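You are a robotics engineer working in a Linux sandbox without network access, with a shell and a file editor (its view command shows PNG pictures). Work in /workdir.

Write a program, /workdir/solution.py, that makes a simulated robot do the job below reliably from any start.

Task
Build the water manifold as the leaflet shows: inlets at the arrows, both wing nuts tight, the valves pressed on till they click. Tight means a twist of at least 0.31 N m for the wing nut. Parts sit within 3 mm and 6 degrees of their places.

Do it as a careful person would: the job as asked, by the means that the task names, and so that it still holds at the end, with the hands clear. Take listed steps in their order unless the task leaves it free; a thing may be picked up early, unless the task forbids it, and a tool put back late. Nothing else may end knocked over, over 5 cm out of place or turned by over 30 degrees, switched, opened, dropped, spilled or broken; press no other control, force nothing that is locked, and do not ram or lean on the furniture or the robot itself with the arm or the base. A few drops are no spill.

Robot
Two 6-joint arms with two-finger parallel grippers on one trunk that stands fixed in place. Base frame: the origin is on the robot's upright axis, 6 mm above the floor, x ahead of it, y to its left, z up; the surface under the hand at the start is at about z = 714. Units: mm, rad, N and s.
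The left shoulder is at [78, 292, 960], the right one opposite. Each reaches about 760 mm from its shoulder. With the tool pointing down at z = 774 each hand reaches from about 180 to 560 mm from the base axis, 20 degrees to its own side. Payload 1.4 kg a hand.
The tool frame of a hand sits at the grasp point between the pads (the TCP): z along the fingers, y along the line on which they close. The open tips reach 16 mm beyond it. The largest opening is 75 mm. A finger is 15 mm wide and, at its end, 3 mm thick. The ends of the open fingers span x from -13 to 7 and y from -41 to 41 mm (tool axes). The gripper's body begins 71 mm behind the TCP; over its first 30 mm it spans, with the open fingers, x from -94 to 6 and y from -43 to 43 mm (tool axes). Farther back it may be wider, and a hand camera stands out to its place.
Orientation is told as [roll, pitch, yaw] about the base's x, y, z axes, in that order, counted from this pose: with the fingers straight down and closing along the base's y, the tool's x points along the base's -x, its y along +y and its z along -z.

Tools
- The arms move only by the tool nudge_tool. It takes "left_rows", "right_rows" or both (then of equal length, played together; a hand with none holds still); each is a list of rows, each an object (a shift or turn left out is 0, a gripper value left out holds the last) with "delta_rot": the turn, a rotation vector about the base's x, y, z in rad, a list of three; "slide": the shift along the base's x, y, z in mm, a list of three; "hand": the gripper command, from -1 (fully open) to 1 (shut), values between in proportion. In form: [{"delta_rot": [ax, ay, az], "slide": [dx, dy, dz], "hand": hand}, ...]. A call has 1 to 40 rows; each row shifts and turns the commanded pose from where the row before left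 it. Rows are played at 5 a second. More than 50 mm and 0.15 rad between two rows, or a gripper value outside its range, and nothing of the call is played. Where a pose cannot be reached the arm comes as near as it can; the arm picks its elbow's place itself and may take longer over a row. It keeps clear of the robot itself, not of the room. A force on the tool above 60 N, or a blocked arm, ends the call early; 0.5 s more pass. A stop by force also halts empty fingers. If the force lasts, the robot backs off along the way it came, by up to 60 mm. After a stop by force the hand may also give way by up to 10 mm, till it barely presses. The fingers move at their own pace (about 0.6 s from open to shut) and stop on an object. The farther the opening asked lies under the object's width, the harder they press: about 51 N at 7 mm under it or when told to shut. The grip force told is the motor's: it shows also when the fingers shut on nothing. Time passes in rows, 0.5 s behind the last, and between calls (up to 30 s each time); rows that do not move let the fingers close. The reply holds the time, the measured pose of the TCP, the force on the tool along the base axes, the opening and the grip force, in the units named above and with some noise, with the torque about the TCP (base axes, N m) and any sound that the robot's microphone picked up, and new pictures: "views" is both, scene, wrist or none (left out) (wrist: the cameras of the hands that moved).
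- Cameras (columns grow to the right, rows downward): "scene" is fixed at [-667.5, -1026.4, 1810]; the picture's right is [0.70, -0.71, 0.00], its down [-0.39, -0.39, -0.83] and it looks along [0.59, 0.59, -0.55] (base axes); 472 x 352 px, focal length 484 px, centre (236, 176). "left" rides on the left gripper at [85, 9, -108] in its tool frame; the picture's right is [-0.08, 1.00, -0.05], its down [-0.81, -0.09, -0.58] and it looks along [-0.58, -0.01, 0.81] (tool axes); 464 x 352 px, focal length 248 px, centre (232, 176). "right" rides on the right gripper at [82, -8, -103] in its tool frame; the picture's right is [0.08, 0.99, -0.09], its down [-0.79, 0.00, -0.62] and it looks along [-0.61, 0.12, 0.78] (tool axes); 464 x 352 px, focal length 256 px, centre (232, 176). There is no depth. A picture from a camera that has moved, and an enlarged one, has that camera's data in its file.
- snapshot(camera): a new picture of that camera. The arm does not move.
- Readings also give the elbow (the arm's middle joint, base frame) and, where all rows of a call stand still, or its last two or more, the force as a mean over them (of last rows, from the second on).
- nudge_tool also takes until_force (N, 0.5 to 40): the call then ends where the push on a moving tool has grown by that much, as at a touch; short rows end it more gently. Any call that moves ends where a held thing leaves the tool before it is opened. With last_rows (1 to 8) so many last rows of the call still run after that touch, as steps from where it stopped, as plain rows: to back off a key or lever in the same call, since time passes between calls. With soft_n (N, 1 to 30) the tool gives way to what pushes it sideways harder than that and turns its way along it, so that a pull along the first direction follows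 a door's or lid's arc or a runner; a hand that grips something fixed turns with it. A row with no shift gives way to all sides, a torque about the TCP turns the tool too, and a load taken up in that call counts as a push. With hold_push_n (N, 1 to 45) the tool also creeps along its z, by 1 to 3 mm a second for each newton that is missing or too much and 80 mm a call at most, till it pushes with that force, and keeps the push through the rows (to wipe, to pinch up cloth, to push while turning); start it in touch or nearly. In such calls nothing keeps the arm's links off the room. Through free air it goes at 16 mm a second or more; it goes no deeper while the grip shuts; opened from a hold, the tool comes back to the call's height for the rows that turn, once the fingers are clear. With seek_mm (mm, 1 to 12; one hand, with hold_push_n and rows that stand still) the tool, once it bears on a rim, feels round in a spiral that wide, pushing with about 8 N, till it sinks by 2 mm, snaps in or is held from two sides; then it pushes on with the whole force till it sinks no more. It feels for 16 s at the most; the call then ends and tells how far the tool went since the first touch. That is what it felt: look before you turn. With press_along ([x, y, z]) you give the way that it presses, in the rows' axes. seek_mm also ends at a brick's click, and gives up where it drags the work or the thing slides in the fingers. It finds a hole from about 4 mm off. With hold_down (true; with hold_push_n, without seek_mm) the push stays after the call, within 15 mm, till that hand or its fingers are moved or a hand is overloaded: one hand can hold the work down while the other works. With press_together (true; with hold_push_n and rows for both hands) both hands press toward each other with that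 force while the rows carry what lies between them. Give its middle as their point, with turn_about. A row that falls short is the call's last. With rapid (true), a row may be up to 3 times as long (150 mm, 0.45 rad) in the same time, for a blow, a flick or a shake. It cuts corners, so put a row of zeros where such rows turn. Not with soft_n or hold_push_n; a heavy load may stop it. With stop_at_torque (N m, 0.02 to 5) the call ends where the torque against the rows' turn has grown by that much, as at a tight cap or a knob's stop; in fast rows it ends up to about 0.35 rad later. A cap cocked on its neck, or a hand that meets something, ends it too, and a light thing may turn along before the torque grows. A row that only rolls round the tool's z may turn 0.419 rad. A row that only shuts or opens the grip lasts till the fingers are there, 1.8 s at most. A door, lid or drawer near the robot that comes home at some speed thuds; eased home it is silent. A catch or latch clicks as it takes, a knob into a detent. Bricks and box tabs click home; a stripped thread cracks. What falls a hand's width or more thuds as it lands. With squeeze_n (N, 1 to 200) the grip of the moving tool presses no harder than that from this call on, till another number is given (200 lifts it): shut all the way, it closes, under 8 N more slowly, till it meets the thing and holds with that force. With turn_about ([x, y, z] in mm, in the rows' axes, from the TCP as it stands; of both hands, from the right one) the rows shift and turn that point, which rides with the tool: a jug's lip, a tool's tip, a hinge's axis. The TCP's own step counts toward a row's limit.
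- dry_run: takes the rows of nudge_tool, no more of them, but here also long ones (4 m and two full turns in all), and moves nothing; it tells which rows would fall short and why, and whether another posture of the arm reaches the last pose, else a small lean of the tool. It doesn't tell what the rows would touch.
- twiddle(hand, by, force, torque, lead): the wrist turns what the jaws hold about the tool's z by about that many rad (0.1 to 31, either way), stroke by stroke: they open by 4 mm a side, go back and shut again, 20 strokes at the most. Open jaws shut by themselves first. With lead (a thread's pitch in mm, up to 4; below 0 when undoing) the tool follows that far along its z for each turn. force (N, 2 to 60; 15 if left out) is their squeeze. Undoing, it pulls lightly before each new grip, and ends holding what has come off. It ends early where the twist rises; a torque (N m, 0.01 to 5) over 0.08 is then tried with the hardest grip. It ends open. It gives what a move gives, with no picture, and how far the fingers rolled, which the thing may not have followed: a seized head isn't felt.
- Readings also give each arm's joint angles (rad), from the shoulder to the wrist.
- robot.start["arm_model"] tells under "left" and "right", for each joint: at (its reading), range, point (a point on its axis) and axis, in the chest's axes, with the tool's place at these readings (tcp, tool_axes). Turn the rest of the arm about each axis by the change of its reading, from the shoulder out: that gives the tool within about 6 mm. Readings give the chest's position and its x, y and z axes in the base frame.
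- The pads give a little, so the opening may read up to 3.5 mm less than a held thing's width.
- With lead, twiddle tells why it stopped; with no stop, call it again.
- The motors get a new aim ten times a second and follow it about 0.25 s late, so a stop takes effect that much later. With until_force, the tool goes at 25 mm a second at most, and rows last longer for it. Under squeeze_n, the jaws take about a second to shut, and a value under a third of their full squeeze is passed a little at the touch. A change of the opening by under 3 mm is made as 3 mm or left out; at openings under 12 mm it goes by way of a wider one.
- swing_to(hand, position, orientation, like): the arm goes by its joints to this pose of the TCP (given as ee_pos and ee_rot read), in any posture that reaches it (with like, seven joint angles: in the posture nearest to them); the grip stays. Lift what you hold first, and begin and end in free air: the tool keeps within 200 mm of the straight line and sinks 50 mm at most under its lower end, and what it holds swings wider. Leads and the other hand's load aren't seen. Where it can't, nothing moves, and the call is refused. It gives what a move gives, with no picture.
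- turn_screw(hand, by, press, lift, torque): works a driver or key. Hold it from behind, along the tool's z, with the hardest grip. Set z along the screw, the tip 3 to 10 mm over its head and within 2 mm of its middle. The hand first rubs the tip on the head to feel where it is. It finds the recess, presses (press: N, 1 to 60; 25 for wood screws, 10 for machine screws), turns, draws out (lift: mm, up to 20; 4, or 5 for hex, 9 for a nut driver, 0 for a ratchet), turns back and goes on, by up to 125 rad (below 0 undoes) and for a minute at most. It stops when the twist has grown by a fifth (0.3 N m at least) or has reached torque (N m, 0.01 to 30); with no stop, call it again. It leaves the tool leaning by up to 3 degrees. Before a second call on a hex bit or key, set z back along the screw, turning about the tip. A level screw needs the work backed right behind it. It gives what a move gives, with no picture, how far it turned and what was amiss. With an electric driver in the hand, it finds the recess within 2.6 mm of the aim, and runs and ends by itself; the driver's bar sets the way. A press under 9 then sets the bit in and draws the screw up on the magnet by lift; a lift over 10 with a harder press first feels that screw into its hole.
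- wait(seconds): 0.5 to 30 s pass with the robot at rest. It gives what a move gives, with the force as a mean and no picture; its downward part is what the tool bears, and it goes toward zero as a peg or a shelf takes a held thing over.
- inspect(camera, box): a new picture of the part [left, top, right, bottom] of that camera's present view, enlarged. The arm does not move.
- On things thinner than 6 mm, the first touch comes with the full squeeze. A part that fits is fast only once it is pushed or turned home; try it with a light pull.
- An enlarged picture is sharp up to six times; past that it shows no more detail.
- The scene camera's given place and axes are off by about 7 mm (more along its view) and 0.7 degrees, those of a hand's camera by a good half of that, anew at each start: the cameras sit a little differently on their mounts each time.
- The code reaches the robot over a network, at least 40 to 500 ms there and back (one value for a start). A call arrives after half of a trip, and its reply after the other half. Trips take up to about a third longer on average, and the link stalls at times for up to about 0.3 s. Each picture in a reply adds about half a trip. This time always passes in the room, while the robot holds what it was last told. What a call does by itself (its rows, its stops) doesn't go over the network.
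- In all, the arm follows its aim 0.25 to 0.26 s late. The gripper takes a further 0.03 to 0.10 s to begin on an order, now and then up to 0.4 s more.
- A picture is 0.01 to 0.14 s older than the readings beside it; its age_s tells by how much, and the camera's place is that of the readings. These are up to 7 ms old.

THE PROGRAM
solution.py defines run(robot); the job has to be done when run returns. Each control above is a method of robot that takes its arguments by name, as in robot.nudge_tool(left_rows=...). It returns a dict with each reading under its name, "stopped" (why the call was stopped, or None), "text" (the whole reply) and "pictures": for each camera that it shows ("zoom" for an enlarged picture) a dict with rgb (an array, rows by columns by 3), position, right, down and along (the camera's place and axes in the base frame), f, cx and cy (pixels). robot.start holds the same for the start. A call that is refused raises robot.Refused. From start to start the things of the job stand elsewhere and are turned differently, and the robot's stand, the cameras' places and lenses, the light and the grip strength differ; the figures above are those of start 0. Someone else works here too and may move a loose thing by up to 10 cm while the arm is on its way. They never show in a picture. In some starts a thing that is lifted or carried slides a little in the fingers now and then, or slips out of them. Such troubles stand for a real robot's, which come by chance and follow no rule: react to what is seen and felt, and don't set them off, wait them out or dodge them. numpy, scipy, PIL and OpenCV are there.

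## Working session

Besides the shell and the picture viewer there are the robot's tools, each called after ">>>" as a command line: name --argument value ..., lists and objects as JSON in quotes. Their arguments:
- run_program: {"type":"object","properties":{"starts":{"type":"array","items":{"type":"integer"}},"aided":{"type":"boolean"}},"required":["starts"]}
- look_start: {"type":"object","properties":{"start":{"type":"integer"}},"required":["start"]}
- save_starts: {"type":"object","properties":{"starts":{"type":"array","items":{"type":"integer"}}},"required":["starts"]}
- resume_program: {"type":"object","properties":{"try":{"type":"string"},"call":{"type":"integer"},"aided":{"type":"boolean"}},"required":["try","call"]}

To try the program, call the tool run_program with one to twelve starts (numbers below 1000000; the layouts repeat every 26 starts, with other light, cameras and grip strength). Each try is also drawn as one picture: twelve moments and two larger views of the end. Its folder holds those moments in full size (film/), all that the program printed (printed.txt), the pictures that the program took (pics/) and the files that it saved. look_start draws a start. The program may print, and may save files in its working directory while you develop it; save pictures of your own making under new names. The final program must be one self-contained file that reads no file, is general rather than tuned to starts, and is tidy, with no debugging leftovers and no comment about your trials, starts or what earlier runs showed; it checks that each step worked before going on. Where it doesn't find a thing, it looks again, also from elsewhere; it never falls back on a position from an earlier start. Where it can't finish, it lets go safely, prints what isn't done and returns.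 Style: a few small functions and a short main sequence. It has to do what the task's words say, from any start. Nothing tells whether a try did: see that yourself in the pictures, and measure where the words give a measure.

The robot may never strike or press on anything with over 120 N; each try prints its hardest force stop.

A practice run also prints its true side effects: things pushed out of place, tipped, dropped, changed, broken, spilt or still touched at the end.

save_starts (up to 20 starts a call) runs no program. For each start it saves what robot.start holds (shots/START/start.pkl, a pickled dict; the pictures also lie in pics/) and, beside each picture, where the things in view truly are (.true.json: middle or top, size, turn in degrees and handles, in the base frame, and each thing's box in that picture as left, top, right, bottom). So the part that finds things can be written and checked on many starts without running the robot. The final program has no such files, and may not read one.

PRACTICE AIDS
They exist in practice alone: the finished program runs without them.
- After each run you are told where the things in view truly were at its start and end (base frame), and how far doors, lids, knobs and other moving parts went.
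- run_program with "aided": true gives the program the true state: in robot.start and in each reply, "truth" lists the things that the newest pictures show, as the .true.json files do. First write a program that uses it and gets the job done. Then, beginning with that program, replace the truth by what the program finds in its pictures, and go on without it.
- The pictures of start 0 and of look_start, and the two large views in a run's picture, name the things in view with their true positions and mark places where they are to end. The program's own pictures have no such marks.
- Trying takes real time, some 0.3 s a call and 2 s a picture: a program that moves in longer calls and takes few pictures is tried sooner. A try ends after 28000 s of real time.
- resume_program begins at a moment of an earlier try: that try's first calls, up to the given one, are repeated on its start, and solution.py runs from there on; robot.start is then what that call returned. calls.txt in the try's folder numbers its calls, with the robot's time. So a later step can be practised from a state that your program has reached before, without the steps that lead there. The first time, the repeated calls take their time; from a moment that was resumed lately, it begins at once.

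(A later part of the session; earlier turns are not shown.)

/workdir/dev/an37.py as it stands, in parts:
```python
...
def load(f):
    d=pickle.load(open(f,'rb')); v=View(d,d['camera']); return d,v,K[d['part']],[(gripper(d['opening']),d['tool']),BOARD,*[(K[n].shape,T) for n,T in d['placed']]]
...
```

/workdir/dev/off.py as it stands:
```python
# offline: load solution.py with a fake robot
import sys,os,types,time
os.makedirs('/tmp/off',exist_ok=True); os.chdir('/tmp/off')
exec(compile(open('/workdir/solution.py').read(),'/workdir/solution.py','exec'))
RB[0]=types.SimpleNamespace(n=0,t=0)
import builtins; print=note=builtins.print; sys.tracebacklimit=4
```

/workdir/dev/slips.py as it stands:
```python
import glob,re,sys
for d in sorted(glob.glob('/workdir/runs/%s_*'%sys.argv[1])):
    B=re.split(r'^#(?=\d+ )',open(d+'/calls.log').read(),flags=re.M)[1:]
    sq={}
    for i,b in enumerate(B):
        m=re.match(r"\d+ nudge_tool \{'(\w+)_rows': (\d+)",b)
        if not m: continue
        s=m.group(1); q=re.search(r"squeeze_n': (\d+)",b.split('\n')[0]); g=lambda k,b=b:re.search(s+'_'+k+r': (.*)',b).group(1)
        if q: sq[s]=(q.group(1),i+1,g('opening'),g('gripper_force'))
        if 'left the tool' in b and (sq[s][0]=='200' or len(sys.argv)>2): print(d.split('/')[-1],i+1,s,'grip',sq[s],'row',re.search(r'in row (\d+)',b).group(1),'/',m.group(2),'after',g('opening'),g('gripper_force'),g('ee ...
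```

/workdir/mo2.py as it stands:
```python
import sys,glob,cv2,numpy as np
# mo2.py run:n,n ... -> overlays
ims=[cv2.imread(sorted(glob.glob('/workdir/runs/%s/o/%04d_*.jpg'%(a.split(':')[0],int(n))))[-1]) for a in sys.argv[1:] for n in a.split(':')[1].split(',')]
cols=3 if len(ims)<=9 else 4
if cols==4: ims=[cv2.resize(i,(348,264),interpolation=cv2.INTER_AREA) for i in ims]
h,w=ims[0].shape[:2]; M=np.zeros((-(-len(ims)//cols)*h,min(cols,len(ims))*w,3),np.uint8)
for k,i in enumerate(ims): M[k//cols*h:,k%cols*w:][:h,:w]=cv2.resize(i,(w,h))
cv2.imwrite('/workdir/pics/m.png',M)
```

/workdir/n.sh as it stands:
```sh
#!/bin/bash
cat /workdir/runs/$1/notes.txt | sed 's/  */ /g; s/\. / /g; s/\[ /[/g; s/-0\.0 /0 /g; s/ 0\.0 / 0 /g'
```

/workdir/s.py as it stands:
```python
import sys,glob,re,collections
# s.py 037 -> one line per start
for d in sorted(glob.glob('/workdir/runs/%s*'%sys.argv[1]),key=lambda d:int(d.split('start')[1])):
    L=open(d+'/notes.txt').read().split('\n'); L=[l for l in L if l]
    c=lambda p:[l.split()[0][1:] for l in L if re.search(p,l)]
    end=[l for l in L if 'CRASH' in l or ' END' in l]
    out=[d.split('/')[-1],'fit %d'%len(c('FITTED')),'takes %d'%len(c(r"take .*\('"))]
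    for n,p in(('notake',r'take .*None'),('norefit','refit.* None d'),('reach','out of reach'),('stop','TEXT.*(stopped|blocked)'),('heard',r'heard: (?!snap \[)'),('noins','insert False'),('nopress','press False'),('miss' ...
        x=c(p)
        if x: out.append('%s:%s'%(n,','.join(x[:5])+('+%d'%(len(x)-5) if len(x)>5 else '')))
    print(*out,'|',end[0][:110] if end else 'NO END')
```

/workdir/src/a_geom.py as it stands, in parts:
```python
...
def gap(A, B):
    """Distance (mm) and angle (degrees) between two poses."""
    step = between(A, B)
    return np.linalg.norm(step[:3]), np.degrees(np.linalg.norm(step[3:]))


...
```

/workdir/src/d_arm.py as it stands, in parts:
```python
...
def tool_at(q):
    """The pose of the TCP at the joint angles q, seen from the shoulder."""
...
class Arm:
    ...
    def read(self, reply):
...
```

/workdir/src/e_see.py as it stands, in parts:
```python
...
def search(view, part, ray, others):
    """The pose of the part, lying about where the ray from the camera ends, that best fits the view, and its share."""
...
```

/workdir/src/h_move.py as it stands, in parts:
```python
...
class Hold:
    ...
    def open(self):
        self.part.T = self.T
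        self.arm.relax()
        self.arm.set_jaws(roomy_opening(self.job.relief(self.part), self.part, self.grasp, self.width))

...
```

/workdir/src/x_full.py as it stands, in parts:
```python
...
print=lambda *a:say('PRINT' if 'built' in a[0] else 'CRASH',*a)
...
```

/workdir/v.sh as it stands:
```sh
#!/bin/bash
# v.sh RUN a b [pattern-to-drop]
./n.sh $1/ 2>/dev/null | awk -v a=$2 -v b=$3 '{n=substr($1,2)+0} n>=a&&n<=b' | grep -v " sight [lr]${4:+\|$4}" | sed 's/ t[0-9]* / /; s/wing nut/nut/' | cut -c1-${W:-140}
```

>>> run_program --starts '[15,17,18,1,3,5,7,11,0,2,4,6]'

```text
start 15: the program ran to its end; ended at 2176 s after 1097 calls; force stops 0; side effects: none; picture: runs/042_start15/film.png
truly, at the start (base frame, mm): red manifold bar middle [483.0, 174.0, 758.0], turned -178.0 degrees; blue manifold bar middle [498.0, -236.0, 758.0], turned -178.0 degrees; clamp strap middle [524.0, 257.0, 744.0], turned 85.0 degrees; clamp strap middle [549.0, -304.0, 747.0], turned 89.0 degrees; wing nut middle [474.0, 344.0, 727.0], turned -7.0 degrees; wing nut middle [414.0, -331.0, 742.0], turned -161.0 degrees; red valve middle [537.0, 356.0, 730.0], turned -134.0 degrees; red valve middle [625.0, 354.0, 729.0], turned -101.0 degrees; blue valve middle [533.0, -352.0, 761.0], turned -88.0 degrees; blue valve middle [612.0, -375.0, 747.0], turned -145.0 degrees; work light middle [243.0, -712.0, 888.0], turned -42.0 degrees
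truly, at the end (base frame, mm): red manifold bar middle [533.0, -21.0, 781.0], turned -88.0 degrees; blue manifold bar middle [448.0, -24.0, 781.0], turned -88.0 degrees; clamp strap middle [488.0, 64.0, 788.0], turned 92.0 degrees; clamp strap middle [495.0, -127.0, 788.0], turned 92.0 degrees; wing nut middle [488.0, 63.0, 803.0], turned 158.0 degrees; wing nut middle [494.0, -127.0, 803.0], turned -34.0 degrees; red valve middle [530.0, -75.0, 818.0], turned -87.0 degrees; red valve middle [527.0, 15.0, 818.0], turned -88.0 degrees; blue valve middle [445.0, -78.0, 818.0], turned -88.0 degrees; blue valve middle [442.0, 12.0, 818.0], turned -87.0 degrees; work light middle [243.0, -712.0, 888.0], turned -42.0 degrees
truly, parts that move: work light switch turns from -25 (shut) to 25 (open) degrees: 25 at the start, 25 to 25 on the way, 25 at the end

start 17: the program ran to its end; ended at 3236 s after 1621 calls; force stops 0; side effects: none; picture: runs/042_start17/film.png
truly, at the start (base frame, mm): red manifold bar middle [525.0, -258.0, 761.0], turned 175.0 degrees; blue manifold bar middle [545.0, 151.0, 761.0], turned 173.0 degrees; clamp strap middle [606.0, 198.0, 751.0], turned 80.0 degrees; clamp strap middle [568.0, -311.0, 751.0], turned -98.0 degrees; wing nut middle [468.0, -324.0, 745.0], turned -80.0 degrees; red valve middle [538.0, 261.0, 750.0], turned -150.0 degrees; red valve middle [654.0, 237.0, 748.0], turned 10.0 degrees; blue valve middle [515.0, -381.0, 765.0], turned -111.0 degrees; blue valve middle [614.0, -384.0, 765.0], turned -95.0 degrees; work light middle [210.0, -697.0, 891.0], turned -49.0 degrees
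truly, at the end (base frame, mm): red manifold bar middle [590.0, -51.0, 784.0], turned -96.0 degrees; blue manifold bar middle [506.0, -41.0, 784.0], turned -96.0 degrees; clamp strap middle [558.0, 40.0, 791.0], turned 84.0 degrees; clamp strap middle [536.0, -149.0, 791.0], turned -96.0 degrees; wing nut middle [557.0, 40.0, 806.0], turned -141.0 degrees; wing nut middle [537.0, -149.0, 806.0], turned 25.0 degrees; red valve middle [580.0, -103.0, 822.0], turned -95.0 degrees; red valve middle [589.0, -13.0, 822.0], turned -97.0 degrees; blue valve middle [496.0, -93.0, 822.0], turned -96.0 degrees; blue valve middle [505.0, -4.0, 822.0], turned -96.0 degrees; work light battery middle [106.0, -789.0, 1038.0], turned -49.0 degrees; work light middle [210.0, -697.0, 891.0], turned -49.0 degrees
truly, parts that move: work light switch turns from -25 (shut) to 25 (open) degrees: 25 at the start, 25 to 25 on the way, 25 at the end

start 18: the program ran to its end; ended at 2070 s after 999 calls; force stops 0; side effects: none; picture: runs/042_start18/film.png
truly, at the start (base frame, mm): red manifold bar middle [457.0, -234.0, 760.0], turned -180.0 degrees; blue manifold bar middle [455.0, 176.0, 760.0], turned -180.0 degrees; clamp strap middle [499.0, 233.0, 749.0], turned -90.0 degrees; clamp strap middle [499.0, -312.0, 746.0], turned -73.0 degrees; wing nut middle [374.0, 339.0, 732.0], turned -43.0 degrees; wing nut middle [397.0, -304.0, 744.0], turned -46.0 degrees; red valve middle [481.0, 356.0, 737.0], turned 15.0 degrees; red valve middle [558.0, 361.0, 731.0], turned 75.0 degrees; blue valve middle [463.0, -362.0, 763.0], turned -74.0 degrees; blue valve middle [575.0, -395.0, 743.0], turned -60.0 degrees; manifold backboard middle [456.0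, -29.0, 771.0], turned -90.0 degrees; manifold job board middle [456.0, -29.0, 734.0], turned -90.0 degrees
truly, at the end (base frame, mm): red manifold bar middle [498.0, -20.0, 783.0], turned -90.0 degrees; blue manifold bar middle [414.0, -21.0, 783.0], turned -90.0 degrees; clamp strap middle [456.0, 66.0, 790.0], turned -90.0 degrees; clamp strap middle [457.0, -124.0, 790.0], turned -90.0 degrees; wing nut middle [456.0, 66.0, 804.0], turned -138.0 degrees; wing nut middle [456.0, -124.0, 804.0], turned 143.0 degrees; red valve middle [493.0, 17.0, 820.0], turned -90.0 degrees; red valve middle [493.0, -74.0, 820.0], turned -89.0 degrees; blue valve middle [409.0, -74.0, 820.0], turned -90.0 degrees; blue valve middle [409.0, 16.0, 820.0], turned -90.0 degrees; work light battery middle [93.0, -805.0, 1036.0], turned -44.0 degrees; work light middle [187.0, -703.0, 890.0], turned -44.0 degrees

start 1: the program ran to its end; ended at 2414 s after 1128 calls; force stops 0; side effects: none; picture: runs/042_start1/film.png
truly, at the start (base frame, mm): red manifold bar middle [489.0, 123.0, 750.0], turned -177.0 degrees; blue manifold bar middle [512.0, -286.0, 750.0], turned -177.0 degrees; clamp strap middle [530.0, 195.0, 740.0], turned 81.0 degrees; clamp strap middle [560.0, -341.0, 740.0], turned -95.0 degrees; wing nut middle [422.0, 320.0, 719.0], turned 93.0 degrees; wing nut middle [393.0, -363.0, 734.0], turned -30.0 degrees; red valve middle [504.0, 277.0, 736.0], turned 57.0 degrees; red valve middle [561.0, 306.0, 725.0], turned 124.0 degrees; blue valve middle [552.0, -384.0, 754.0], turned -70.0 degrees; blue valve middle [610.0, -380.0, 754.0], turned -99.0 degrees; work light middle [266.0, -767.0, 881.0], turned -41.0 degrees
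truly, at the end (base frame, mm): red manifold bar middle [543.0, -71.0, 773.0], turned -87.0 degrees; blue manifold bar middle [459.0, -76.0, 773.0], turned -87.0 degrees; clamp strap middle [496.0, 13.0, 780.0], turned 93.0 degrees; clamp strap middle [506.0, -177.0, 780.0], turned -87.0 degrees; wing nut middle [496.0, 13.0, 795.0], turned 131.0 degrees; wing nut middle [507.0, -177.0, 795.0], turned -79.0 degrees; red valve middle [541.0, -124.0, 811.0], turned -87.0 degrees; red valve middle [536.0, -35.0, 811.0], turned -87.0 degrees; blue valve middle [457.0, -129.0, 811.0], turned -87.0 degrees; blue valve middle [452.0, -39.0, 811.0], turned -87.0 degrees
truly, parts that move: work light switch turns from -25 (shut) to 25 (open) degrees: 25 at the start, 25 to 25 on the way, 25 at the end

start 3: the program ran to its end; ended at 2485 s after 1211 calls; force stops 0; side effects: none; picture: runs/042_start3/film.png
truly, at the start (base frame, mm): red manifold bar middle [511.0, 264.0, 760.0], turned -174.0 degrees; blue manifold bar middle [555.0, -144.0, 760.0], turned -174.0 degrees; clamp strap middle [531.0, 322.0, 749.0], turned 98.0 degrees; clamp strap middle [601.0, -193.0, 749.0], turned 90.0 degrees; wing nut middle [416.0, 373.0, 743.0], turned 152.0 degrees; wing nut middle [529.0, -248.0, 743.0], turned -143.0 degrees; red valve middle [538.0, 442.0, 731.0], turned -85.0 degrees; red valve middle [586.0, 451.0, 738.0], turned 110.0 degrees; blue valve middle [603.0, -230.0, 763.0], turned -80.0 degrees; blue valve middle [746.0, -266.0, 731.0], turned 160.0 degrees; work light middle [334.0, -637.0, 890.0], turned -38.0 degrees
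truly, at the end (base frame, mm): red manifold bar middle [574.0, 72.0, 783.0], turned -84.0 degrees; blue manifold bar middle [490.0, 64.0, 783.0], turned -84.0 degrees; clamp strap middle [522.0, 154.0, 790.0], turned 96.0 degrees; clamp strap middle [542.0, -35.0, 790.0], turned 96.0 degrees; wing nut middle [523.0, 154.0, 804.0], turned -55.0 degrees; wing nut middle [543.0, -35.0, 804.0], turned -18.0 degrees; red valve middle [565.0, 108.0, 820.0], turned -84.0 degrees; red valve middle [575.0, 19.0, 820.0], turned -85.0 degrees; blue valve middle [491.0, 11.0, 820.0], turned -82.0 degrees; blue valve middle [481.0, 100.0, 820.0], turned -84.0 degrees; work light middle [334.0, -637.0, 890.0], turned -38.0 degrees

start 5: the program ran to its end; ended at 2648 s after 1403 calls; force stops 0; side effects: none; picture: runs/042_start5/film.png
truly, at the start (base frame, mm): red manifold bar middle [520.0, 107.0, 765.0], turned 179.0 degrees; blue manifold bar middle [511.0, -303.0, 765.0], turned 179.0 degrees; clamp strap middle [567.0, 155.0, 755.0], turned 81.0 degrees; clamp strap middle [555.0, -361.0, 755.0], turned -77.0 degrees; wing nut middle [454.0, 213.0, 749.0], turned 8.0 degrees; wing nut middle [425.0, -355.0, 749.0], turned 127.0 degrees; red valve middle [495.0, 299.0, 737.0], turned 175.0 degrees; red valve middle [584.0, 226.0, 752.0], turned 178.0 degrees; blue valve middle [549.0, -398.0, 769.0], turned -77.0 degrees; blue valve middle [674.0, -406.0, 737.0], turned -20.0 degrees; work light middle [229.0, -764.0, 895.0], turned -45.0 degrees
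truly, at the end (base frame, mm): red manifold bar middle [557.0, -89.0, 788.0], turned -91.0 degrees; blue manifold bar middle [473.0, -88.0, 788.0], turned -91.0 degrees; clamp strap middle [518.0, -2.0, 795.0], turned 89.0 degrees; clamp strap middle [514.0, -193.0, 795.0], turned -91.0 degrees; wing nut middle [517.0, -2.0, 810.0], turned 36.0 degrees; wing nut middle [513.0, -192.0, 810.0], turned -170.0 degrees; red valve middle [552.0, -52.0, 826.0], turned -92.0 degrees; red valve middle [551.0, -142.0, 826.0], turned -93.0 degrees; blue valve middle [467.0, -141.0, 826.0], turned -91.0 degrees; blue valve middle [469.0, -51.0, 826.0], turned -91.0 degrees

start 7: the program ran to its end; ended at 2876 s after 1551 calls; force stops 0; side effects: none; picture: runs/042_start7/film.png
truly, at the start (base frame, mm): red manifold bar middle [528.0, 140.0, 756.0], turned -175.0 degrees; blue manifold bar middle [564.0, -269.0, 756.0], turned -175.0 degrees; clamp strap middle [565.0, 220.0, 745.0], turned 129.0 degrees; clamp strap middle [618.0, -311.0, 745.0], turned 96.0 degrees; wing nut middle [425.0, 261.0, 740.0], turned -111.0 degrees; wing nut middle [484.0, -331.0, 740.0], turned -171.0 degrees; red valve middle [476.0, 332.0, 727.0], turned 168.0 degrees; red valve middle [545.0, 354.0, 727.0], turned -69.0 degrees; blue valve middle [585.0, -402.0, 759.0], turned -70.0 degrees; blue valve middle [684.0, -436.0, 727.0], turned -81.0 degrees; manifold backboard middle [546.0, -64.0, 767.0], turned -85.0 degrees; manifold job board middle [546.0, -64.0, 730.0], turned -85.0 degrees; work light middle [333.0, -757.0, 886.0], turned -39.0 degrees
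truly, at the end (base frame, mm): red manifold bar middle [587.0, -55.0, 779.0], turned -85.0 degrees; blue manifold bar middle [503.0, -60.0, 779.0], turned -85.0 degrees; clamp strap middle [537.0, 30.0, 786.0], turned 95.0 degrees; clamp strap middle [553.0, -160.0, 786.0], turned 95.0 degrees; wing nut middle [537.0, 29.0, 800.0], turned -75.0 degrees; wing nut middle [554.0, -160.0, 800.0], turned -27.0 degrees; red valve middle [686.0, -98.0, 731.0], turned 1.0 degrees; red valve middle [586.0, -108.0, 816.0], turned -85.0 degrees; blue valve middle [585.0, -402.0, 759.0], turned -70.0 degrees; blue valve middle [684.0, -436.0, 727.0], turned -81.0 degrees; work light switch middle [320.0, -774.0, 1064.0], turned to 25.0 degrees (shut -25.0, open 25.0)
truly, parts that move: work light switch turns from -25 (shut) to 25 (open) degrees: 25 at the start, 25 to 25 on the way, 25 at the end

start 11: the program ran to its end; ended at 2318 s after 1206 calls; force stops 0; side effects: none; picture: runs/042_start11/film.png
truly, at the start (base frame, mm): red manifold bar middle [408.0, 257.0, 764.0], turned -179.0 degrees; blue manifold bar middle [413.0, -153.0, 764.0], turned -179.0 degrees; clamp strap middle [430.0, 306.0, 754.0], turned 86.0 degrees; clamp strap middle [459.0, -209.0, 754.0], turned 90.0 degrees; wing nut middle [367.0, 424.0, 733.0], turned -151.0 degrees; wing nut middle [324.0, -229.0, 748.0], turned -165.0 degrees; red valve middle [411.0, 361.0, 751.0], turned -45.0 degrees; red valve middle [526.0, 433.0, 739.0], turned 115.0 degrees; blue valve middle [393.0, -256.0, 751.0], turned -169.0 degrees; blue valve middle [536.0, -283.0, 750.0], turned 80.0 degrees; manifold backboard middle [410.0, 52.0, 776.0], turned -89.0 degrees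; manifold job board middle [410.0, 52.0, 738.0], turned -89.0 degrees
truly, at the end (base frame, mm): red manifold bar middle [453.0, 61.0, 787.0], turned -89.0 degrees; blue manifold bar middle [369.0, 61.0, 787.0], turned -89.0 degrees; clamp strap middle [409.0, 147.0, 795.0], turned 90.0 degrees; clamp strap middle [412.0, -42.0, 795.0], turned 90.0 degrees; wing nut middle [410.0, 148.0, 809.0], turned 60.0 degrees; wing nut middle [411.0, -42.0, 809.0], turned -161.0 degrees; red valve middle [447.0, 98.0, 825.0], turned -88.0 degrees; red valve middle [448.0, 8.0, 825.0], turned -90.0 degrees; blue valve middle [363.0, 98.0, 825.0], turned -90.0 degrees; work light battery middle [52.0, -726.0, 1041.0], turned -43.0 degrees; work light middle [146.0, -623.0, 895.0], turned -43.0 degrees

start 0: the program ran to its end; ended at 1941 s after 1041 calls; force stops 0; side effects: none; picture: runs/042_start0/film.png
truly, at the start (base frame, mm): red manifold bar middle [402.0, 173.0, 752.0], turned -178.0 degrees; blue manifold bar middle [415.0, -237.0, 752.0], turned -178.0 degrees; clamp strap middle [426.0, 224.0, 742.0], turned 89.0 degrees; clamp strap middle [455.0, -297.0, 742.0], turned 93.0 degrees; wing nut middle [288.0, 261.0, 736.0], turned -115.0 degrees; wing nut middle [318.0, -321.0, 736.0], turned -37.0 degrees; red valve middle [340.0, 351.0, 724.0], turned -89.0 degrees; red valve middle [457.0, 287.0, 739.0], turned 144.0 degrees; blue valve middle [472.0, -338.0, 756.0], turned -80.0 degrees; blue valve middle [583.0, -347.0, 724.0], turned -16.0 degrees; manifold backboard middle [409.0, -32.0, 763.0], turned -88.0 degrees; manifold job board middle [409.0, -32.0, 726.0], turned -88.0 degrees; work light middle [158.0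, -712.0, 882.0], turned -42.0 degrees
truly, at the end (base frame, mm): red manifold bar middle [450.0, -21.0, 775.0], turned -88.0 degrees; blue manifold bar middle [367.0, -25.0, 775.0], turned -88.0 degrees; clamp strap middle [406.0, 64.0, 782.0], turned 92.0 degrees; clamp strap middle [412.0, -126.0, 782.0], turned 92.0 degrees; wing nut middle [406.0, 64.0, 797.0], turned -24.0 degrees; wing nut middle [412.0, -126.0, 797.0], turned -113.0 degrees; red valve middle [447.0, -74.0, 813.0], turned -88.0 degrees; red valve middle [444.0, 16.0, 813.0], turned -89.0 degrees; blue valve middle [364.0, -78.0, 813.0], turned -88.0 degrees; blue valve middle [360.0, 12.0, 813.0], turned -89.0 degrees; work light battery release button middle [15.0, -784.0, 1029.0], slid to -0.0 (shut 0.0, open 3.0)
truly, parts that move: work light battery release button slides from 0 (shut) to 3 (open) mm: -0 at the start, -0 to -0 on the way, -0 at the end

start 2: the program ran to its end; ended at 1848 s after 984 calls; force stops 0; side effects: none; picture: runs/042_start2/film.png
truly, at the start (base frame, mm): red manifold bar middle [421.0, 71.0, 755.0], turned 175.0 degrees; blue manifold bar middle [384.0, -338.0, 755.0], turned 175.0 degrees; clamp strap middle [489.0, 109.0, 745.0], turned -95.0 degrees; clamp strap middle [428.0, -404.0, 742.0], turned -73.0 degrees; wing nut middle [352.0, 250.0, 724.0], turned -111.0 degrees; wing nut middle [291.0, -407.0, 739.0], turned 7.0 degrees; red valve middle [422.0, 272.0, 727.0], turned 93.0 degrees; red valve middle [498.0, 238.0, 734.0], turned 106.0 degrees; blue valve middle [399.0, -473.0, 759.0], turned -98.0 degrees; blue valve middle [457.0, -466.0, 759.0], turned -82.0 degrees; manifold backboard middle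 [402.0, -134.0, 767.0], turned -95.0 degrees; manifold job board middle [402.0, -134.0, 729.0], turned -95.0 degrees
truly, at the end (base frame, mm): red manifold bar middle [446.0, -129.0, 778.0], turned -95.0 degrees; blue manifold bar middle [361.0, -121.0, 778.0], turned -95.0 degrees; clamp strap middle [412.0, -40.0, 785.0], turned -96.0 degrees; clamp strap middle [393.0, -229.0, 785.0], turned -96.0 degrees; wing nut middle [412.0, -40.0, 800.0], turned -106.0 degrees; wing nut middle [394.0, -229.0, 800.0], turned -108.0 degrees; red valve middle [444.0, -92.0, 816.0], turned -95.0 degrees; red valve middle [436.0, -182.0, 816.0], turned -96.0 degrees; blue valve middle [351.0, -174.0, 816.0], turned -96.0 degrees; blue valve middle [360.0, -84.0, 816.0], turned -96.0 degrees; manifold backboard middle [403.0, -134.0, 767.0], turned -95.0 degrees

start 4: the program ran to its end; ended at 2165 s after 1036 calls; force stops 0; side effects: none; picture: runs/042_start4/film.png
truly, at the start (base frame, mm): red manifold bar middle [416.0, 129.0, 761.0], turned -176.0 degrees; blue manifold bar middle [443.0, -280.0, 761.0], turned -176.0 degrees; clamp strap middle [452.0, 204.0, 750.0], turned 92.0 degrees; clamp strap middle [497.0, -331.0, 750.0], turned -92.0 degrees; wing nut middle [348.0, 297.0, 730.0], turned -123.0 degrees; wing nut middle [359.0, -329.0, 745.0], turned -25.0 degrees; red valve middle [423.0, 276.0, 747.0], turned -6.0 degrees; red valve middle [470.0, 313.0, 732.0], turned 116.0 degrees; blue valve middle [472.0, -407.0, 764.0], turned -99.0 degrees; blue valve middle [549.0, -439.0, 744.0], turned -87.0 degrees; manifold backboard middle [429.0, -75.0, 772.0], turned -86.0 degrees; manifold job board middle [429.0,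 -75.0, 735.0], turned -86.0 degrees; manifold leaflet middle [702.0, -159.0, 855.0], turned -83.0 degrees
truly, at the end (base frame, mm): red manifold bar middle [471.0, -63.0, 784.0], turned -86.0 degrees; blue manifold bar middle [387.0, -69.0, 784.0], turned -86.0 degrees; clamp strap middle [423.0, 20.0, 791.0], turned 94.0 degrees; clamp strap middle [436.0, -169.0, 791.0], turned -86.0 degrees; wing nut middle [423.0, 20.0, 806.0], turned -104.0 degrees; wing nut middle [436.0, -169.0, 806.0], turned 92.0 degrees; red valve middle [464.0, -27.0, 821.0], turned -86.0 degrees; red valve middle [470.0, -116.0, 821.0], turned -86.0 degrees; blue valve middle [386.0, -122.0, 821.0], turned -87.0 degrees; blue valve middle [380.0, -32.0, 821.0], turned -86.0 degrees

start 6: the program ran to its end; ended at 1998 s after 1045 calls; force stops 0; side effects: none; picture: runs/042_start6/film.png
truly, at the start (base frame, mm): red manifold bar middle [410.0, 222.0, 752.0], turned -175.0 degrees; blue manifold bar middle [444.0, -186.0, 752.0], turned -175.0 degrees; clamp strap middle [446.0, 276.0, 742.0], turned -76.0 degrees; clamp strap middle [500.0, -227.0, 742.0], turned 96.0 degrees; wing nut middle [287.0, 323.0, 736.0], turned -103.0 degrees; wing nut middle [394.0, -252.0, 736.0], turned 143.0 degrees; red valve middle [411.0, 325.0, 739.0], turned 37.0 degrees; red valve middle [501.0, 403.0, 724.0], turned -78.0 degrees; blue valve middle [499.0, -282.0, 756.0], turned -63.0 degrees; blue valve middle [539.0, -389.0, 724.0], turned 74.0 degrees; work light middle [210.0, -673.0, 883.0], turned -39.0 degrees; manifold backboard middle [427.0, 18.0, 764.0], turned -85.0 degrees; manifold job board middle [427.0, 18.0, 726.0], turned -85.0 degrees
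truly, at the end (base frame, mm): red manifold bar middle [468.0, 29.0, 775.0], turned -85.0 degrees; blue manifold bar middle [385.0, 24.0, 775.0], turned -85.0 degrees; clamp strap middle [419.0, 113.0, 783.0], turned -86.0 degrees; clamp strap middle [434.0, -76.0, 783.0], turned 94.0 degrees; wing nut middle [419.0, 113.0, 797.0], turned 110.0 degrees; wing nut middle [434.0, -76.0, 797.0], turned 142.0 degrees; red valve middle [468.0, -24.0, 813.0], turned -85.0 degrees; red valve middle [461.0, 66.0, 813.0], turned -85.0 degrees; blue valve middle [384.0, -29.0, 813.0], turned -86.0 degrees; blue valve middle [377.0, 60.0, 813.0], turned -84.0 degrees; work light middle [210.0, -673.0, 883.0], turned -39.0 degrees
```

```bash
cd /workdir && cp -r src old/src_042 && python3 s.py 042; python3 dev/slips.py 042 all; grep -c PUSH runs/042*/notes.txt | xargs; grep -h faces runs/042*/notes.txt | grep -v "True 2[234]"
```

```text
042_start0 fit 10 takes 18 | #1041 t1941 END
042_start1 fit 10 takes 18 reach:304 stop:218 miss:320 slip:218 | #1128 t2414 END
042_start2 fit 10 takes 16 stop:750 slip:750 | #984 t1848 END
042_start3 fit 10 takes 18 norefit:228,231 stop:267,842,993 miss:318,348,793 slip:267,842,993 | #1211 t2485 END
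042_start4 fit 10 takes 17 norefit:931 miss:565 | #1036 t2165 END
042_start5 fit 10 takes 20 norefit:69,72,75,109,127+6 noins:179 miss:548,604,710,720,735+3 | #1403 t2648 END
042_start6 fit 10 takes 19 notake:812 | #1045 t1998 END
042_start7 fit 7 takes 22 norefit:68,102,115,128,159 reach:1550 stop:1149,1318,1365,1479,1523+1 noins:153,1260 nopress:1151,1320,1367,1481,1525 miss:827,869 slip:1543 | #1550 t2859 CRASH Stopped: a red valve lies out of reach. Not fitted: red valve, blue valve, blue valve
042_start11 fit 10 takes 20 notake:578,591,606 norefit:224,1046 | #1206 t2318 END
042_start15 fit 10 takes 17 notake:988,1007 stop:853 heard:853,926,964,1089 miss:776 | #1097 t2176 END
042_start17 fit 10 takes 22 notake:1066 norefit:617,651,654,1197 stop:800,868,947 noins:1364,1459 miss:429,457,680,693,801+11 slip:800,868,947 | #1621 t3236 END
042_start18 fit 10 takes 17 notake:474 | #999 t2070 END
042_start1 218 right grip ('12', 217, '32.9', '10.9') row 4 / 9 after 0.0 0.0 [388.4, -367.0, 767.4] False
042_start17 800 left grip ('200', 797, '13.8', '53.3') row 11 / 11 after 0.0 40.8 [544.6, 45.7, 825.3] False
042_start17 868 left grip ('200', 864, '13.8', '52.2') row 5 / 11 after 0.0 37.7 [545.8, 44.3, 822.5] False
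042_start17 947 left grip ('200', 943, '14.0', '53.0') row 5 / 10 after 0.0 39.7 [547.8, 42.4, 820.6] False
042_start2 750 left grip ('200', 743, '20.8', '56.2') row 5 / 10 after 0.0 39.9 [325.2, 205.9, 771.4] False
042_start3 267 left grip ('12', 258, '34.4', '14.0') row 6 / 6 after 14.9 10.2 [426.0, 310.6, 752.8] False
042_start3 842 left grip ('200', 841, '22.9', '52.2') row 5 / 9 after 0.0 39.2 [399.7, 313.6, 829.3] False
042_start3 993 right grip ('200', 992, '22.9', '51.2') row 7 / 10 after 0.0 38.2 [606.2, -228.1, 835.5] False
042_start7 1543 left grip ('200', 1542, '22.7', '51.4') row 9 / 10 after 0.0 40.6 [579.2, -22.2, 906.1] False
runs/042_start0/notes.txt:0 runs/042_start1/notes.txt:0 runs/042_start11/notes.txt:0 runs/042_start15/notes.txt:1 runs/042_start17/notes.txt:0 runs/042_start18/notes.txt:0 runs/042_start2/notes.txt:0 runs/042_start3/notes.txt:6 runs/042_start4/notes.txt:0 runs/042_start5/notes.txt:1 runs/042_start6/notes.txt:0 runs/042_start7/notes.txt:0
#1314 t2490 faces True 0.0 [1.0 -0.6 2.6 -0.2 -0.2 -0.0]
#1400 t2618 faces False 47.9 [0.2 -0.3 1.4 -0.1 -0.1 0.0]
#1436 t2672 faces False 47.9 [-0.3 0.3 -1.3 -0.0 -0.0 0.0]
```

```bash
cd /workdir && W=170 ./v.sh 042_start11 1185 1210 | tail -12; echo; W=230 ./v.sh 042_start7 1125 1160; ls runs/042_start11/film | tail -4
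```

```text
#1189 insert True [-0.1 0.2 0.9 0 0 0.1]
#1192 refit blue valve [-41.9 45.9 59.7 -0.4 -0.2 -179.7] d [0.3 0.6 0.3 0.4 0.2 0.2] 0.99
#1193 faces True 22.9 [0.1 0.5 1.2 0 -0.1 0.1]
#1196 bear -24 [-5.3 -3.8 -11.4 -1.3 1.4 0.2] [-1.4 -0.9 25.1] 22.9
#1197 bear -32 [-6.0 -4.8 -14.2 -1.6 1.6 0.2] [-0.3 0 30.9] 22.9
#1198 TEXT heard: snap []
#1198 bear -40 [-7.6 -4.0 -16.8 -1.8 2.0 0.4] [2.5 0.9 37.1] 22.9
#1199 press True [-42.7 44.5 56.4 0.3 -0.2 -179.9]
#1205 refit blue valve [-41.9 45.6 58.6 -0.5 0 -179.7] d [0.8 1.1 2.2 0.8 -0.2 0.2] 0.97
#1205 FITTED blue valve
#1205 PRINT The manifold is built: both nuts are tight and all four valves have clicked.
#1206 END

#1128 wiggle [40.9 57.5 54.9 -1.7 -0.9 -179.1]
#1129 lower [0.3 11.3 -3.0 1.4 0.6 0.9] [-2 2.4 2 ]
#1131 sight failed
#1132 refit red valve [44.8 42.9 83.4 0.6 0 -179.9] d [0 -0.4 0.1 -0.5 0.1 -0.0] 0.97
#1140 wiggle [37.6 46.1 60.6 -0.2 -1.2 -179.9]
#1141 lower [-3.8 -0.3 -1.0 -0.1 0.9 0.1] [-1.3 -2.3 5.8]
#1141 insert True [-2.6 -0.3 -1.0 -0.1 0.9 0.1]
#1144 refit red valve [39.3 43.9 57.4 -0.5 0.7 -179.6] d [-0.1 -0.9 -0.1 0.6 -1.6 0.3] 0.96
#1145 faces True 23.0 [-3.2 -0.8 -1.2 -0.2 1.0 -0.0]
#1148 bear -24 [-7.8 0.1 -15.5 0.8 2.0 -1.0] [2.3 -2.5 23.5] 23.0
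#1149 TEXT stops so far: 1 | stopped in row 7 (left hand): the arm was blocked []
#1150 TEXT stops so far: 1 []
#1150 bear -32 [-2.8 -3.2 -0.8 -0.6 0.1 -0.6] [2.1 -0.8 1.3] 23.0
#1151 TEXT stops so far: 1 []
#1151 press False [35.3 42.8 53.0 0.4 -1.5 179.5]
#1152 TEXT stops so far: 1 []
#1153 TEXT stops so far: 1 []
#1154 TEXT stops so far: 1 []
#1155 TEXT stops so far: 1 []
#1156 sight failed
#1157 refit red valve [37.1 42.0 58.7 -0.3 0.3 178.3] d [1.7 -0.8 5.6 0.8 -1.8 -1.2] 0.98
#1157 plan red valve [37.1 42.0 58.7 -0.3 0.3 178.3] 9.06
#1158 TEXT stops so far: 1 []
#1159 TEXT stops so far: 1 []
#1160 refit red valve [37.9 42.7 58.8 -0.5 0.3 178.5] d [0.8 0.7 0.1 0.2 0 0.1] 0.98
08_1192s.png
09_1551s.png
10_1911s.png
11_2318s.png
```

View /workdir/runs/042_start11/film.png

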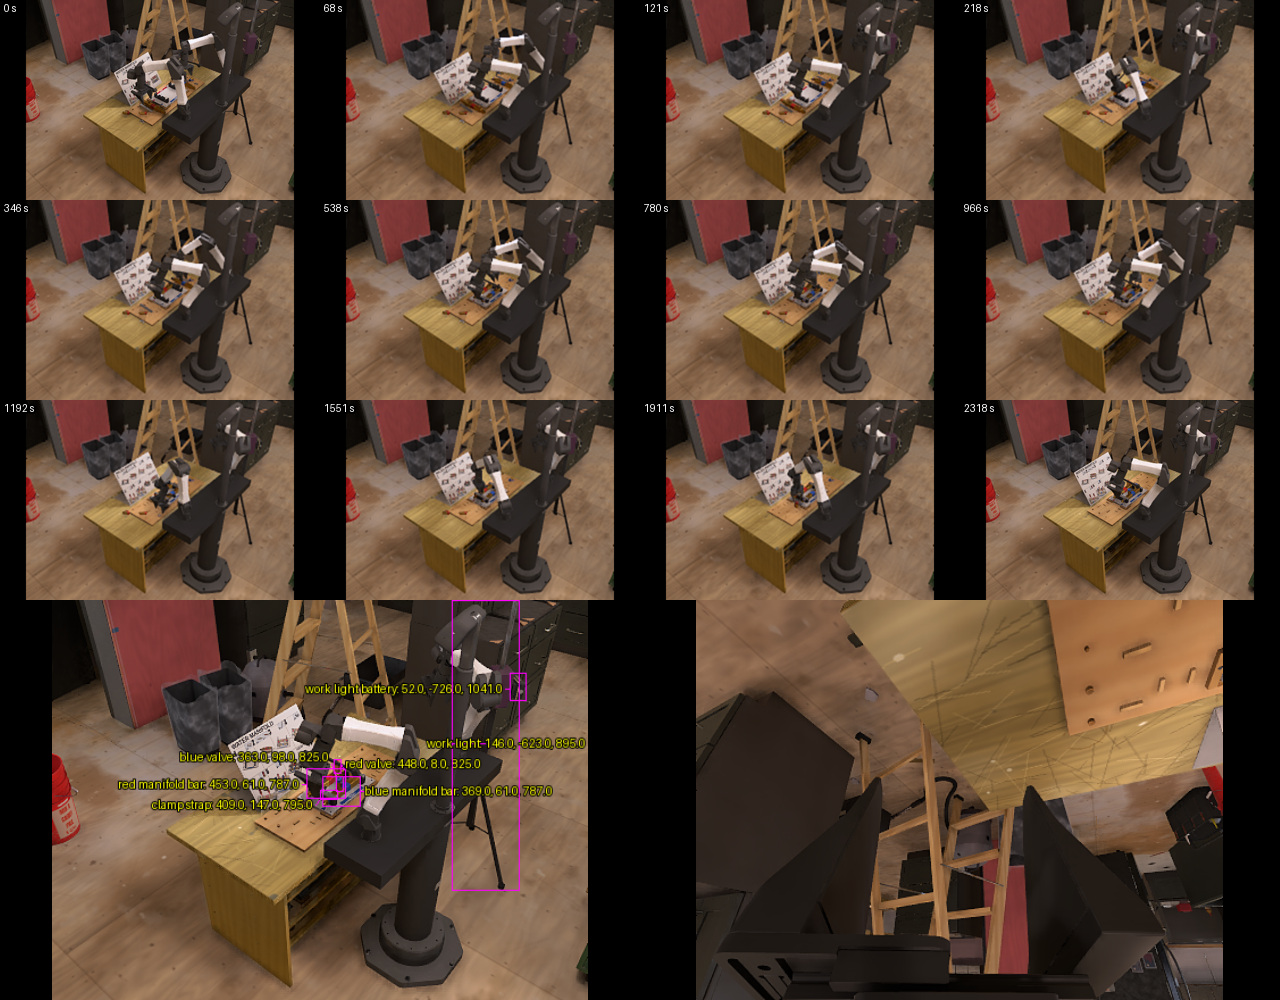

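```bash
cd /workdir && python3 mo2.py 042_start11:1204 042_start7:1131,1132,1144,1156,1157; W=150 ./v.sh 042_start7 1090 1129 "stops so"; grep "sight" runs/042_start7/notes.txt | awk '{n=substr($1,2)+0} n>1080&&n<1330' | cut -c1-80 | paste - - 
```

```text
#1091 take red valve ('left', '[6.4 -3.7 52.5 -179.8 40.1 -29.9]', 23.8, 23.0, '[-98.6 275.3 101.7 -179.6 40.7 78.5]')
#1093 refit red valve [-95.7 275.1 45.5 -1.4 0.7 107.9] d [1.5 0.5 -0.9 -0.6 -1.6 -0.6] 0.91
#1093 dest [42.0 45.0 58.5 0 0.0 180.0] -1 0.0
#1095 sight failed
#1096 refit red valve [45.0 44.6 110.9 0.7 0.8 -179.7] d [0.1 -0.3 0 -0.4 0 0.4] 0.96
#1096 dest [42.0 45.0 58.5 0 0.0 180.0] -1 0.0
#1098 sight failed
#1099 refit red valve [43.1 42.8 88.3 0.3 0.2 179.6] d [-0.4 0.1 0 0.1 0.3 -0.4] 0.96
#1107 descend failed [1.4 -1.0 3.6 -0.3 -0.3 0.2]
#1110 wiggle [42.8 44.8 67.6 0.4 0.2 -179.8]
#1112 wiggle [39.6 58.4 55.2 -1.8 -0.9 -178.7]
#1113 lower [0.6 12.2 -2.0 1.9 0.1 0.5] [-7.2 6.8 0.3]
#1115 sight failed
#1116 refit red valve [42.5 43.4 80.6 0.4 0.1 179.7] d [0.0 -0.5 0.2 -0.5 0 -0.1] 0.96
#1124 descend failed [2.4 -0.8 6.0 -0.4 -0.8 0.1]
#1128 wiggle [40.9 57.5 54.9 -1.7 -0.9 -179.1]
#1129 lower [0.3 11.3 -3.0 1.4 0.6 0.9] [-2 2.4 2 ]
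#1081 t2059 sight failed	#1092 t2084 sight left [-4.8 -8.5 7.0 -0.9 0.2 -0.3]
#1095 t2089 sight failed	#1098 t2092 sight failed
#1115 t2127 sight failed	#1131 t2158 sight failed
#1156 t2196 sight failed	#1167 t2216 sight failed
#1170 t2219 sight failed	#1180 t2243 sight failed
#1195 t2270 sight failed	#1212 t2306 sight failed
#1230 t2343 sight failed	#1246 t2375 sight failed
#1262 t2406 sight failed	#1265 t2411 sight left [1.6 2.7 -0.1 1.0 -0.7 0.4]
#1273 t2421 sight left [-1.3 4.7 2.9 0.3 0.3 0.4]	#1282 t2437 sight left [-0.7 -1.5 -0.9 0.3 0.3 0.2]
#1285 t2443 sight failed	#1288 t2446 sight failed
#1304 t2477 sight failed	#1325 t2506 sight failed
```

View /workdir/pics/m.png

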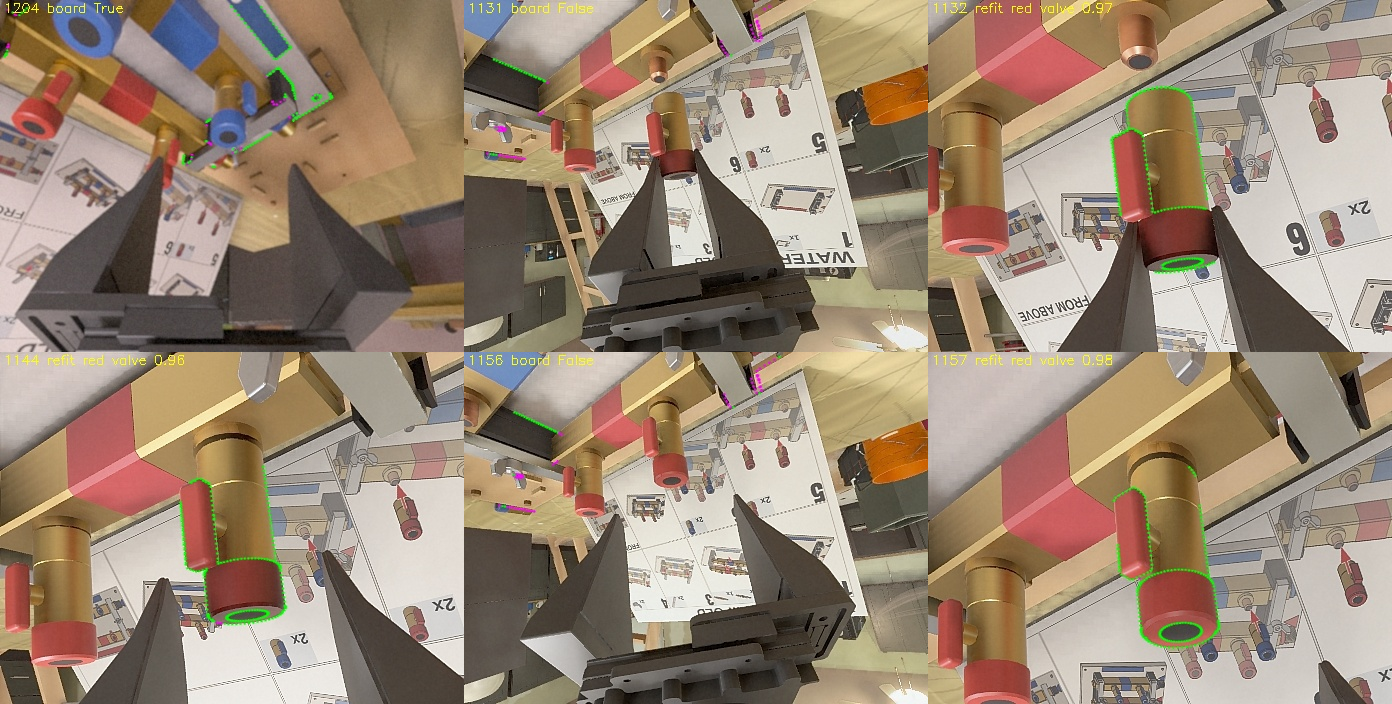

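```bash
cd /workdir && cat > dev/an44.py <<'E'
exec(open('/workdir/dev/off.py').read())
import glob,re
R=[]
for dd in sorted(glob.glob('/workdir/runs/04[12]*')+glob.glob('/workdir/runs/03[79]*')):
    try: rec={r['n']:r for r in pickle.load(open(dd+'/d/rec.pkl','rb'))}
    except Exception: continue
    B=re.split(r'^#(?=\d+ )',open(dd+'/calls.log').read(),flags=re.M)[1:]
    for l in open(dd+'/notes.txt'):
        m=re.match(r'#(\d+) \S+ bear (\S+)',l)
        if m and int(m.group(1)) in rec:
            r=rec[int(m.group(1))]
            if r['ok']: R.append((np.abs(r['cmd']-r['q']).max(),gap(tool_at(r['cmd']),tool_at(r['q'])),dd[-11:],m.group(1),m.group(2),(r['cmd']-r['q']).round(2),r['F'],r['q'].round(2)))
        if 'blocked' in l: n=int(l.split()[0][1:]); s=re.search(r'\((\w+) hand',l).group(1); print(dd[-11:],l[:90].strip()[-52:],n,re.search(s+r'_contact_force: (.*)',B[n-1]).group(1),n-1 in rec and ((rec[n-1]['cmd']-rec[n-1]['q']).round(2),np.round(gap(tool_at(rec[n-1]['cmd']),tool_at(rec[n-1]['q'])))))
for k in (lambda r:r[0],lambda r:r[1][0],lambda r:r[1][1],lambda r:abs(r[5][1])):
    for r in sorted(R,key=k)[-3:]: print('%.2f %.0f mm %.0f deg'%(r[0],*r[1]),*r[2:])
E
python3 dev/an44.py 2>&1 | tail -40;  grep -h -B1 "press True" runs/04[12]*/notes.txt | grep bear | awk '{print $4}' | sort | uniq -c
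```

```text
041_start19  far: 1 | stopped in row 7 (right hand): the arm was 970 [-1.3, -0.1, 1.7] (array([-0.  ,  0.2 ,  0.14,  0.28,  0.02, -0.01]), array([191.,  36.]))
042_start15 o far: 1 | stopped in row 7 (left hand): the arm was 853 [1.5, -1.1, 2.4] (array([-0.01,  0.23,  0.13,  0.27, -0.03, -0.01]), array([197.,  36.]))
/042_start7 stopped in row 7 (left hand): the arm was blocked [] 1149 [-5.2, 2.9, 2.3] (array([ 0.01,  0.18,  0.12,  0.3 , -0.01,  0.01]), array([203.,  34.]))
/042_start7 pped in row 7 (left hand): the arm was blocked (hand 1318 [-5.1, 3.5, 2.7] (array([ 0.01,  0.18,  0.11,  0.28, -0.06,  0.  ]), array([198.,  33.]))
/042_start7 stopped in row 7 (left hand): the arm was blocked [] 1365 [-3.3, 2.1, 1.3] (array([0.01, 0.18, 0.12, 0.32, 0.05, 0.01]), array([209.,  36.]))
/042_start7 stopped in row 7 (left hand): the arm was blocked [] 1479 [-5.4, 3.1, 1.2] (array([0.01, 0.18, 0.12, 0.31, 0.04, 0.  ]), array([204.,  35.]))
/042_start7 stopped in row 7 (left hand): the arm was blocked [] 1523 [-5.5, 3.5, 0.9] (array([ 0.01,  0.18,  0.12,  0.32,  0.04, -0.01]), array([208.,  36.]))
0.31 204 mm 35 deg /042_start7 1478 -24 [0.01 0.18 0.12 0.31 0.04 0.  ] [-0.1 -0.7 24.5] [-0.53  0.91  1.15  0.35 -0.09  0.02]
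0.32 208 mm 36 deg /042_start7 1522 -24 [ 0.01  0.18  0.12  0.32  0.04 -0.01] [ 0.1 -1.5 26. ] [-0.54  0.91  1.16  0.34 -0.06  0.  ]
0.32 209 mm 36 deg /042_start7 1364 -24 [0.01 0.18 0.12 0.32 0.05 0.01] [ 0.5 -0.8 25.3] [-0.53  0.91  1.17  0.33 -0.12  0.07]
0.27 208 mm 37 deg /042_start5 1245 -40 [ 0.    0.27  0.15  0.23  0.   -0.01] [-4.9 -2.2 37.1] [ 0.48  1.07  0.76  0.97 -0.03  0.01]
0.32 208 mm 36 deg /042_start7 1522 -24 [ 0.01  0.18  0.12  0.32  0.04 -0.01] [ 0.1 -1.5 26. ] [-0.54  0.91  1.16  0.34 -0.06  0.  ]
0.32 209 mm 36 deg /042_start7 1364 -24 [0.01 0.18 0.12 0.32 0.05 0.01] [ 0.5 -0.8 25.3] [-0.53  0.91  1.17  0.33 -0.12  0.07]
0.27 198 mm 36 deg 039_start23 834 -32 [-0.01  0.21  0.14  0.27 -0.04 -0.01] [-0.1  2.8 30.9] [-0.72  0.93  1.04  0.72  0.06 -0.17]
0.27 197 mm 36 deg 042_start15 852 -32 [-0.01  0.23  0.13  0.27 -0.03 -0.01] [ 1.2  1.2 32. ] [-0.55  0.93  1.07  0.73  0.05 -0.08]
0.27 208 mm 37 deg /042_start5 1245 -40 [ 0.    0.27  0.15  0.23  0.   -0.01] [-4.9 -2.2 37.1] [ 0.48  1.07  0.76  0.97 -0.03  0.01]
0.25 199 mm 34 deg /042_start0 921 -40 [-0.    0.25  0.15  0.19 -0.02  0.  ] [ 1.7 -1.1 37. ] [-0.79  1.02  0.91  0.87  0.07 -0.26]
0.25 184 mm 32 deg /042_start5 1151 -40 [ 0.    0.25  0.14  0.17 -0.04  0.  ] [ 2.5  0.  37.9] [ 0.31  0.96  0.97  0.97  0.12 -0.41]
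0.27 208 mm 37 deg /042_start5 1245 -40 [ 0.    0.27  0.15  0.23  0.   -0.01] [-4.9 -2.2 37.1] [ 0.48  1.07  0.76  0.97 -0.03  0.01]
     18 -24
     10 -32
     21 -40
```

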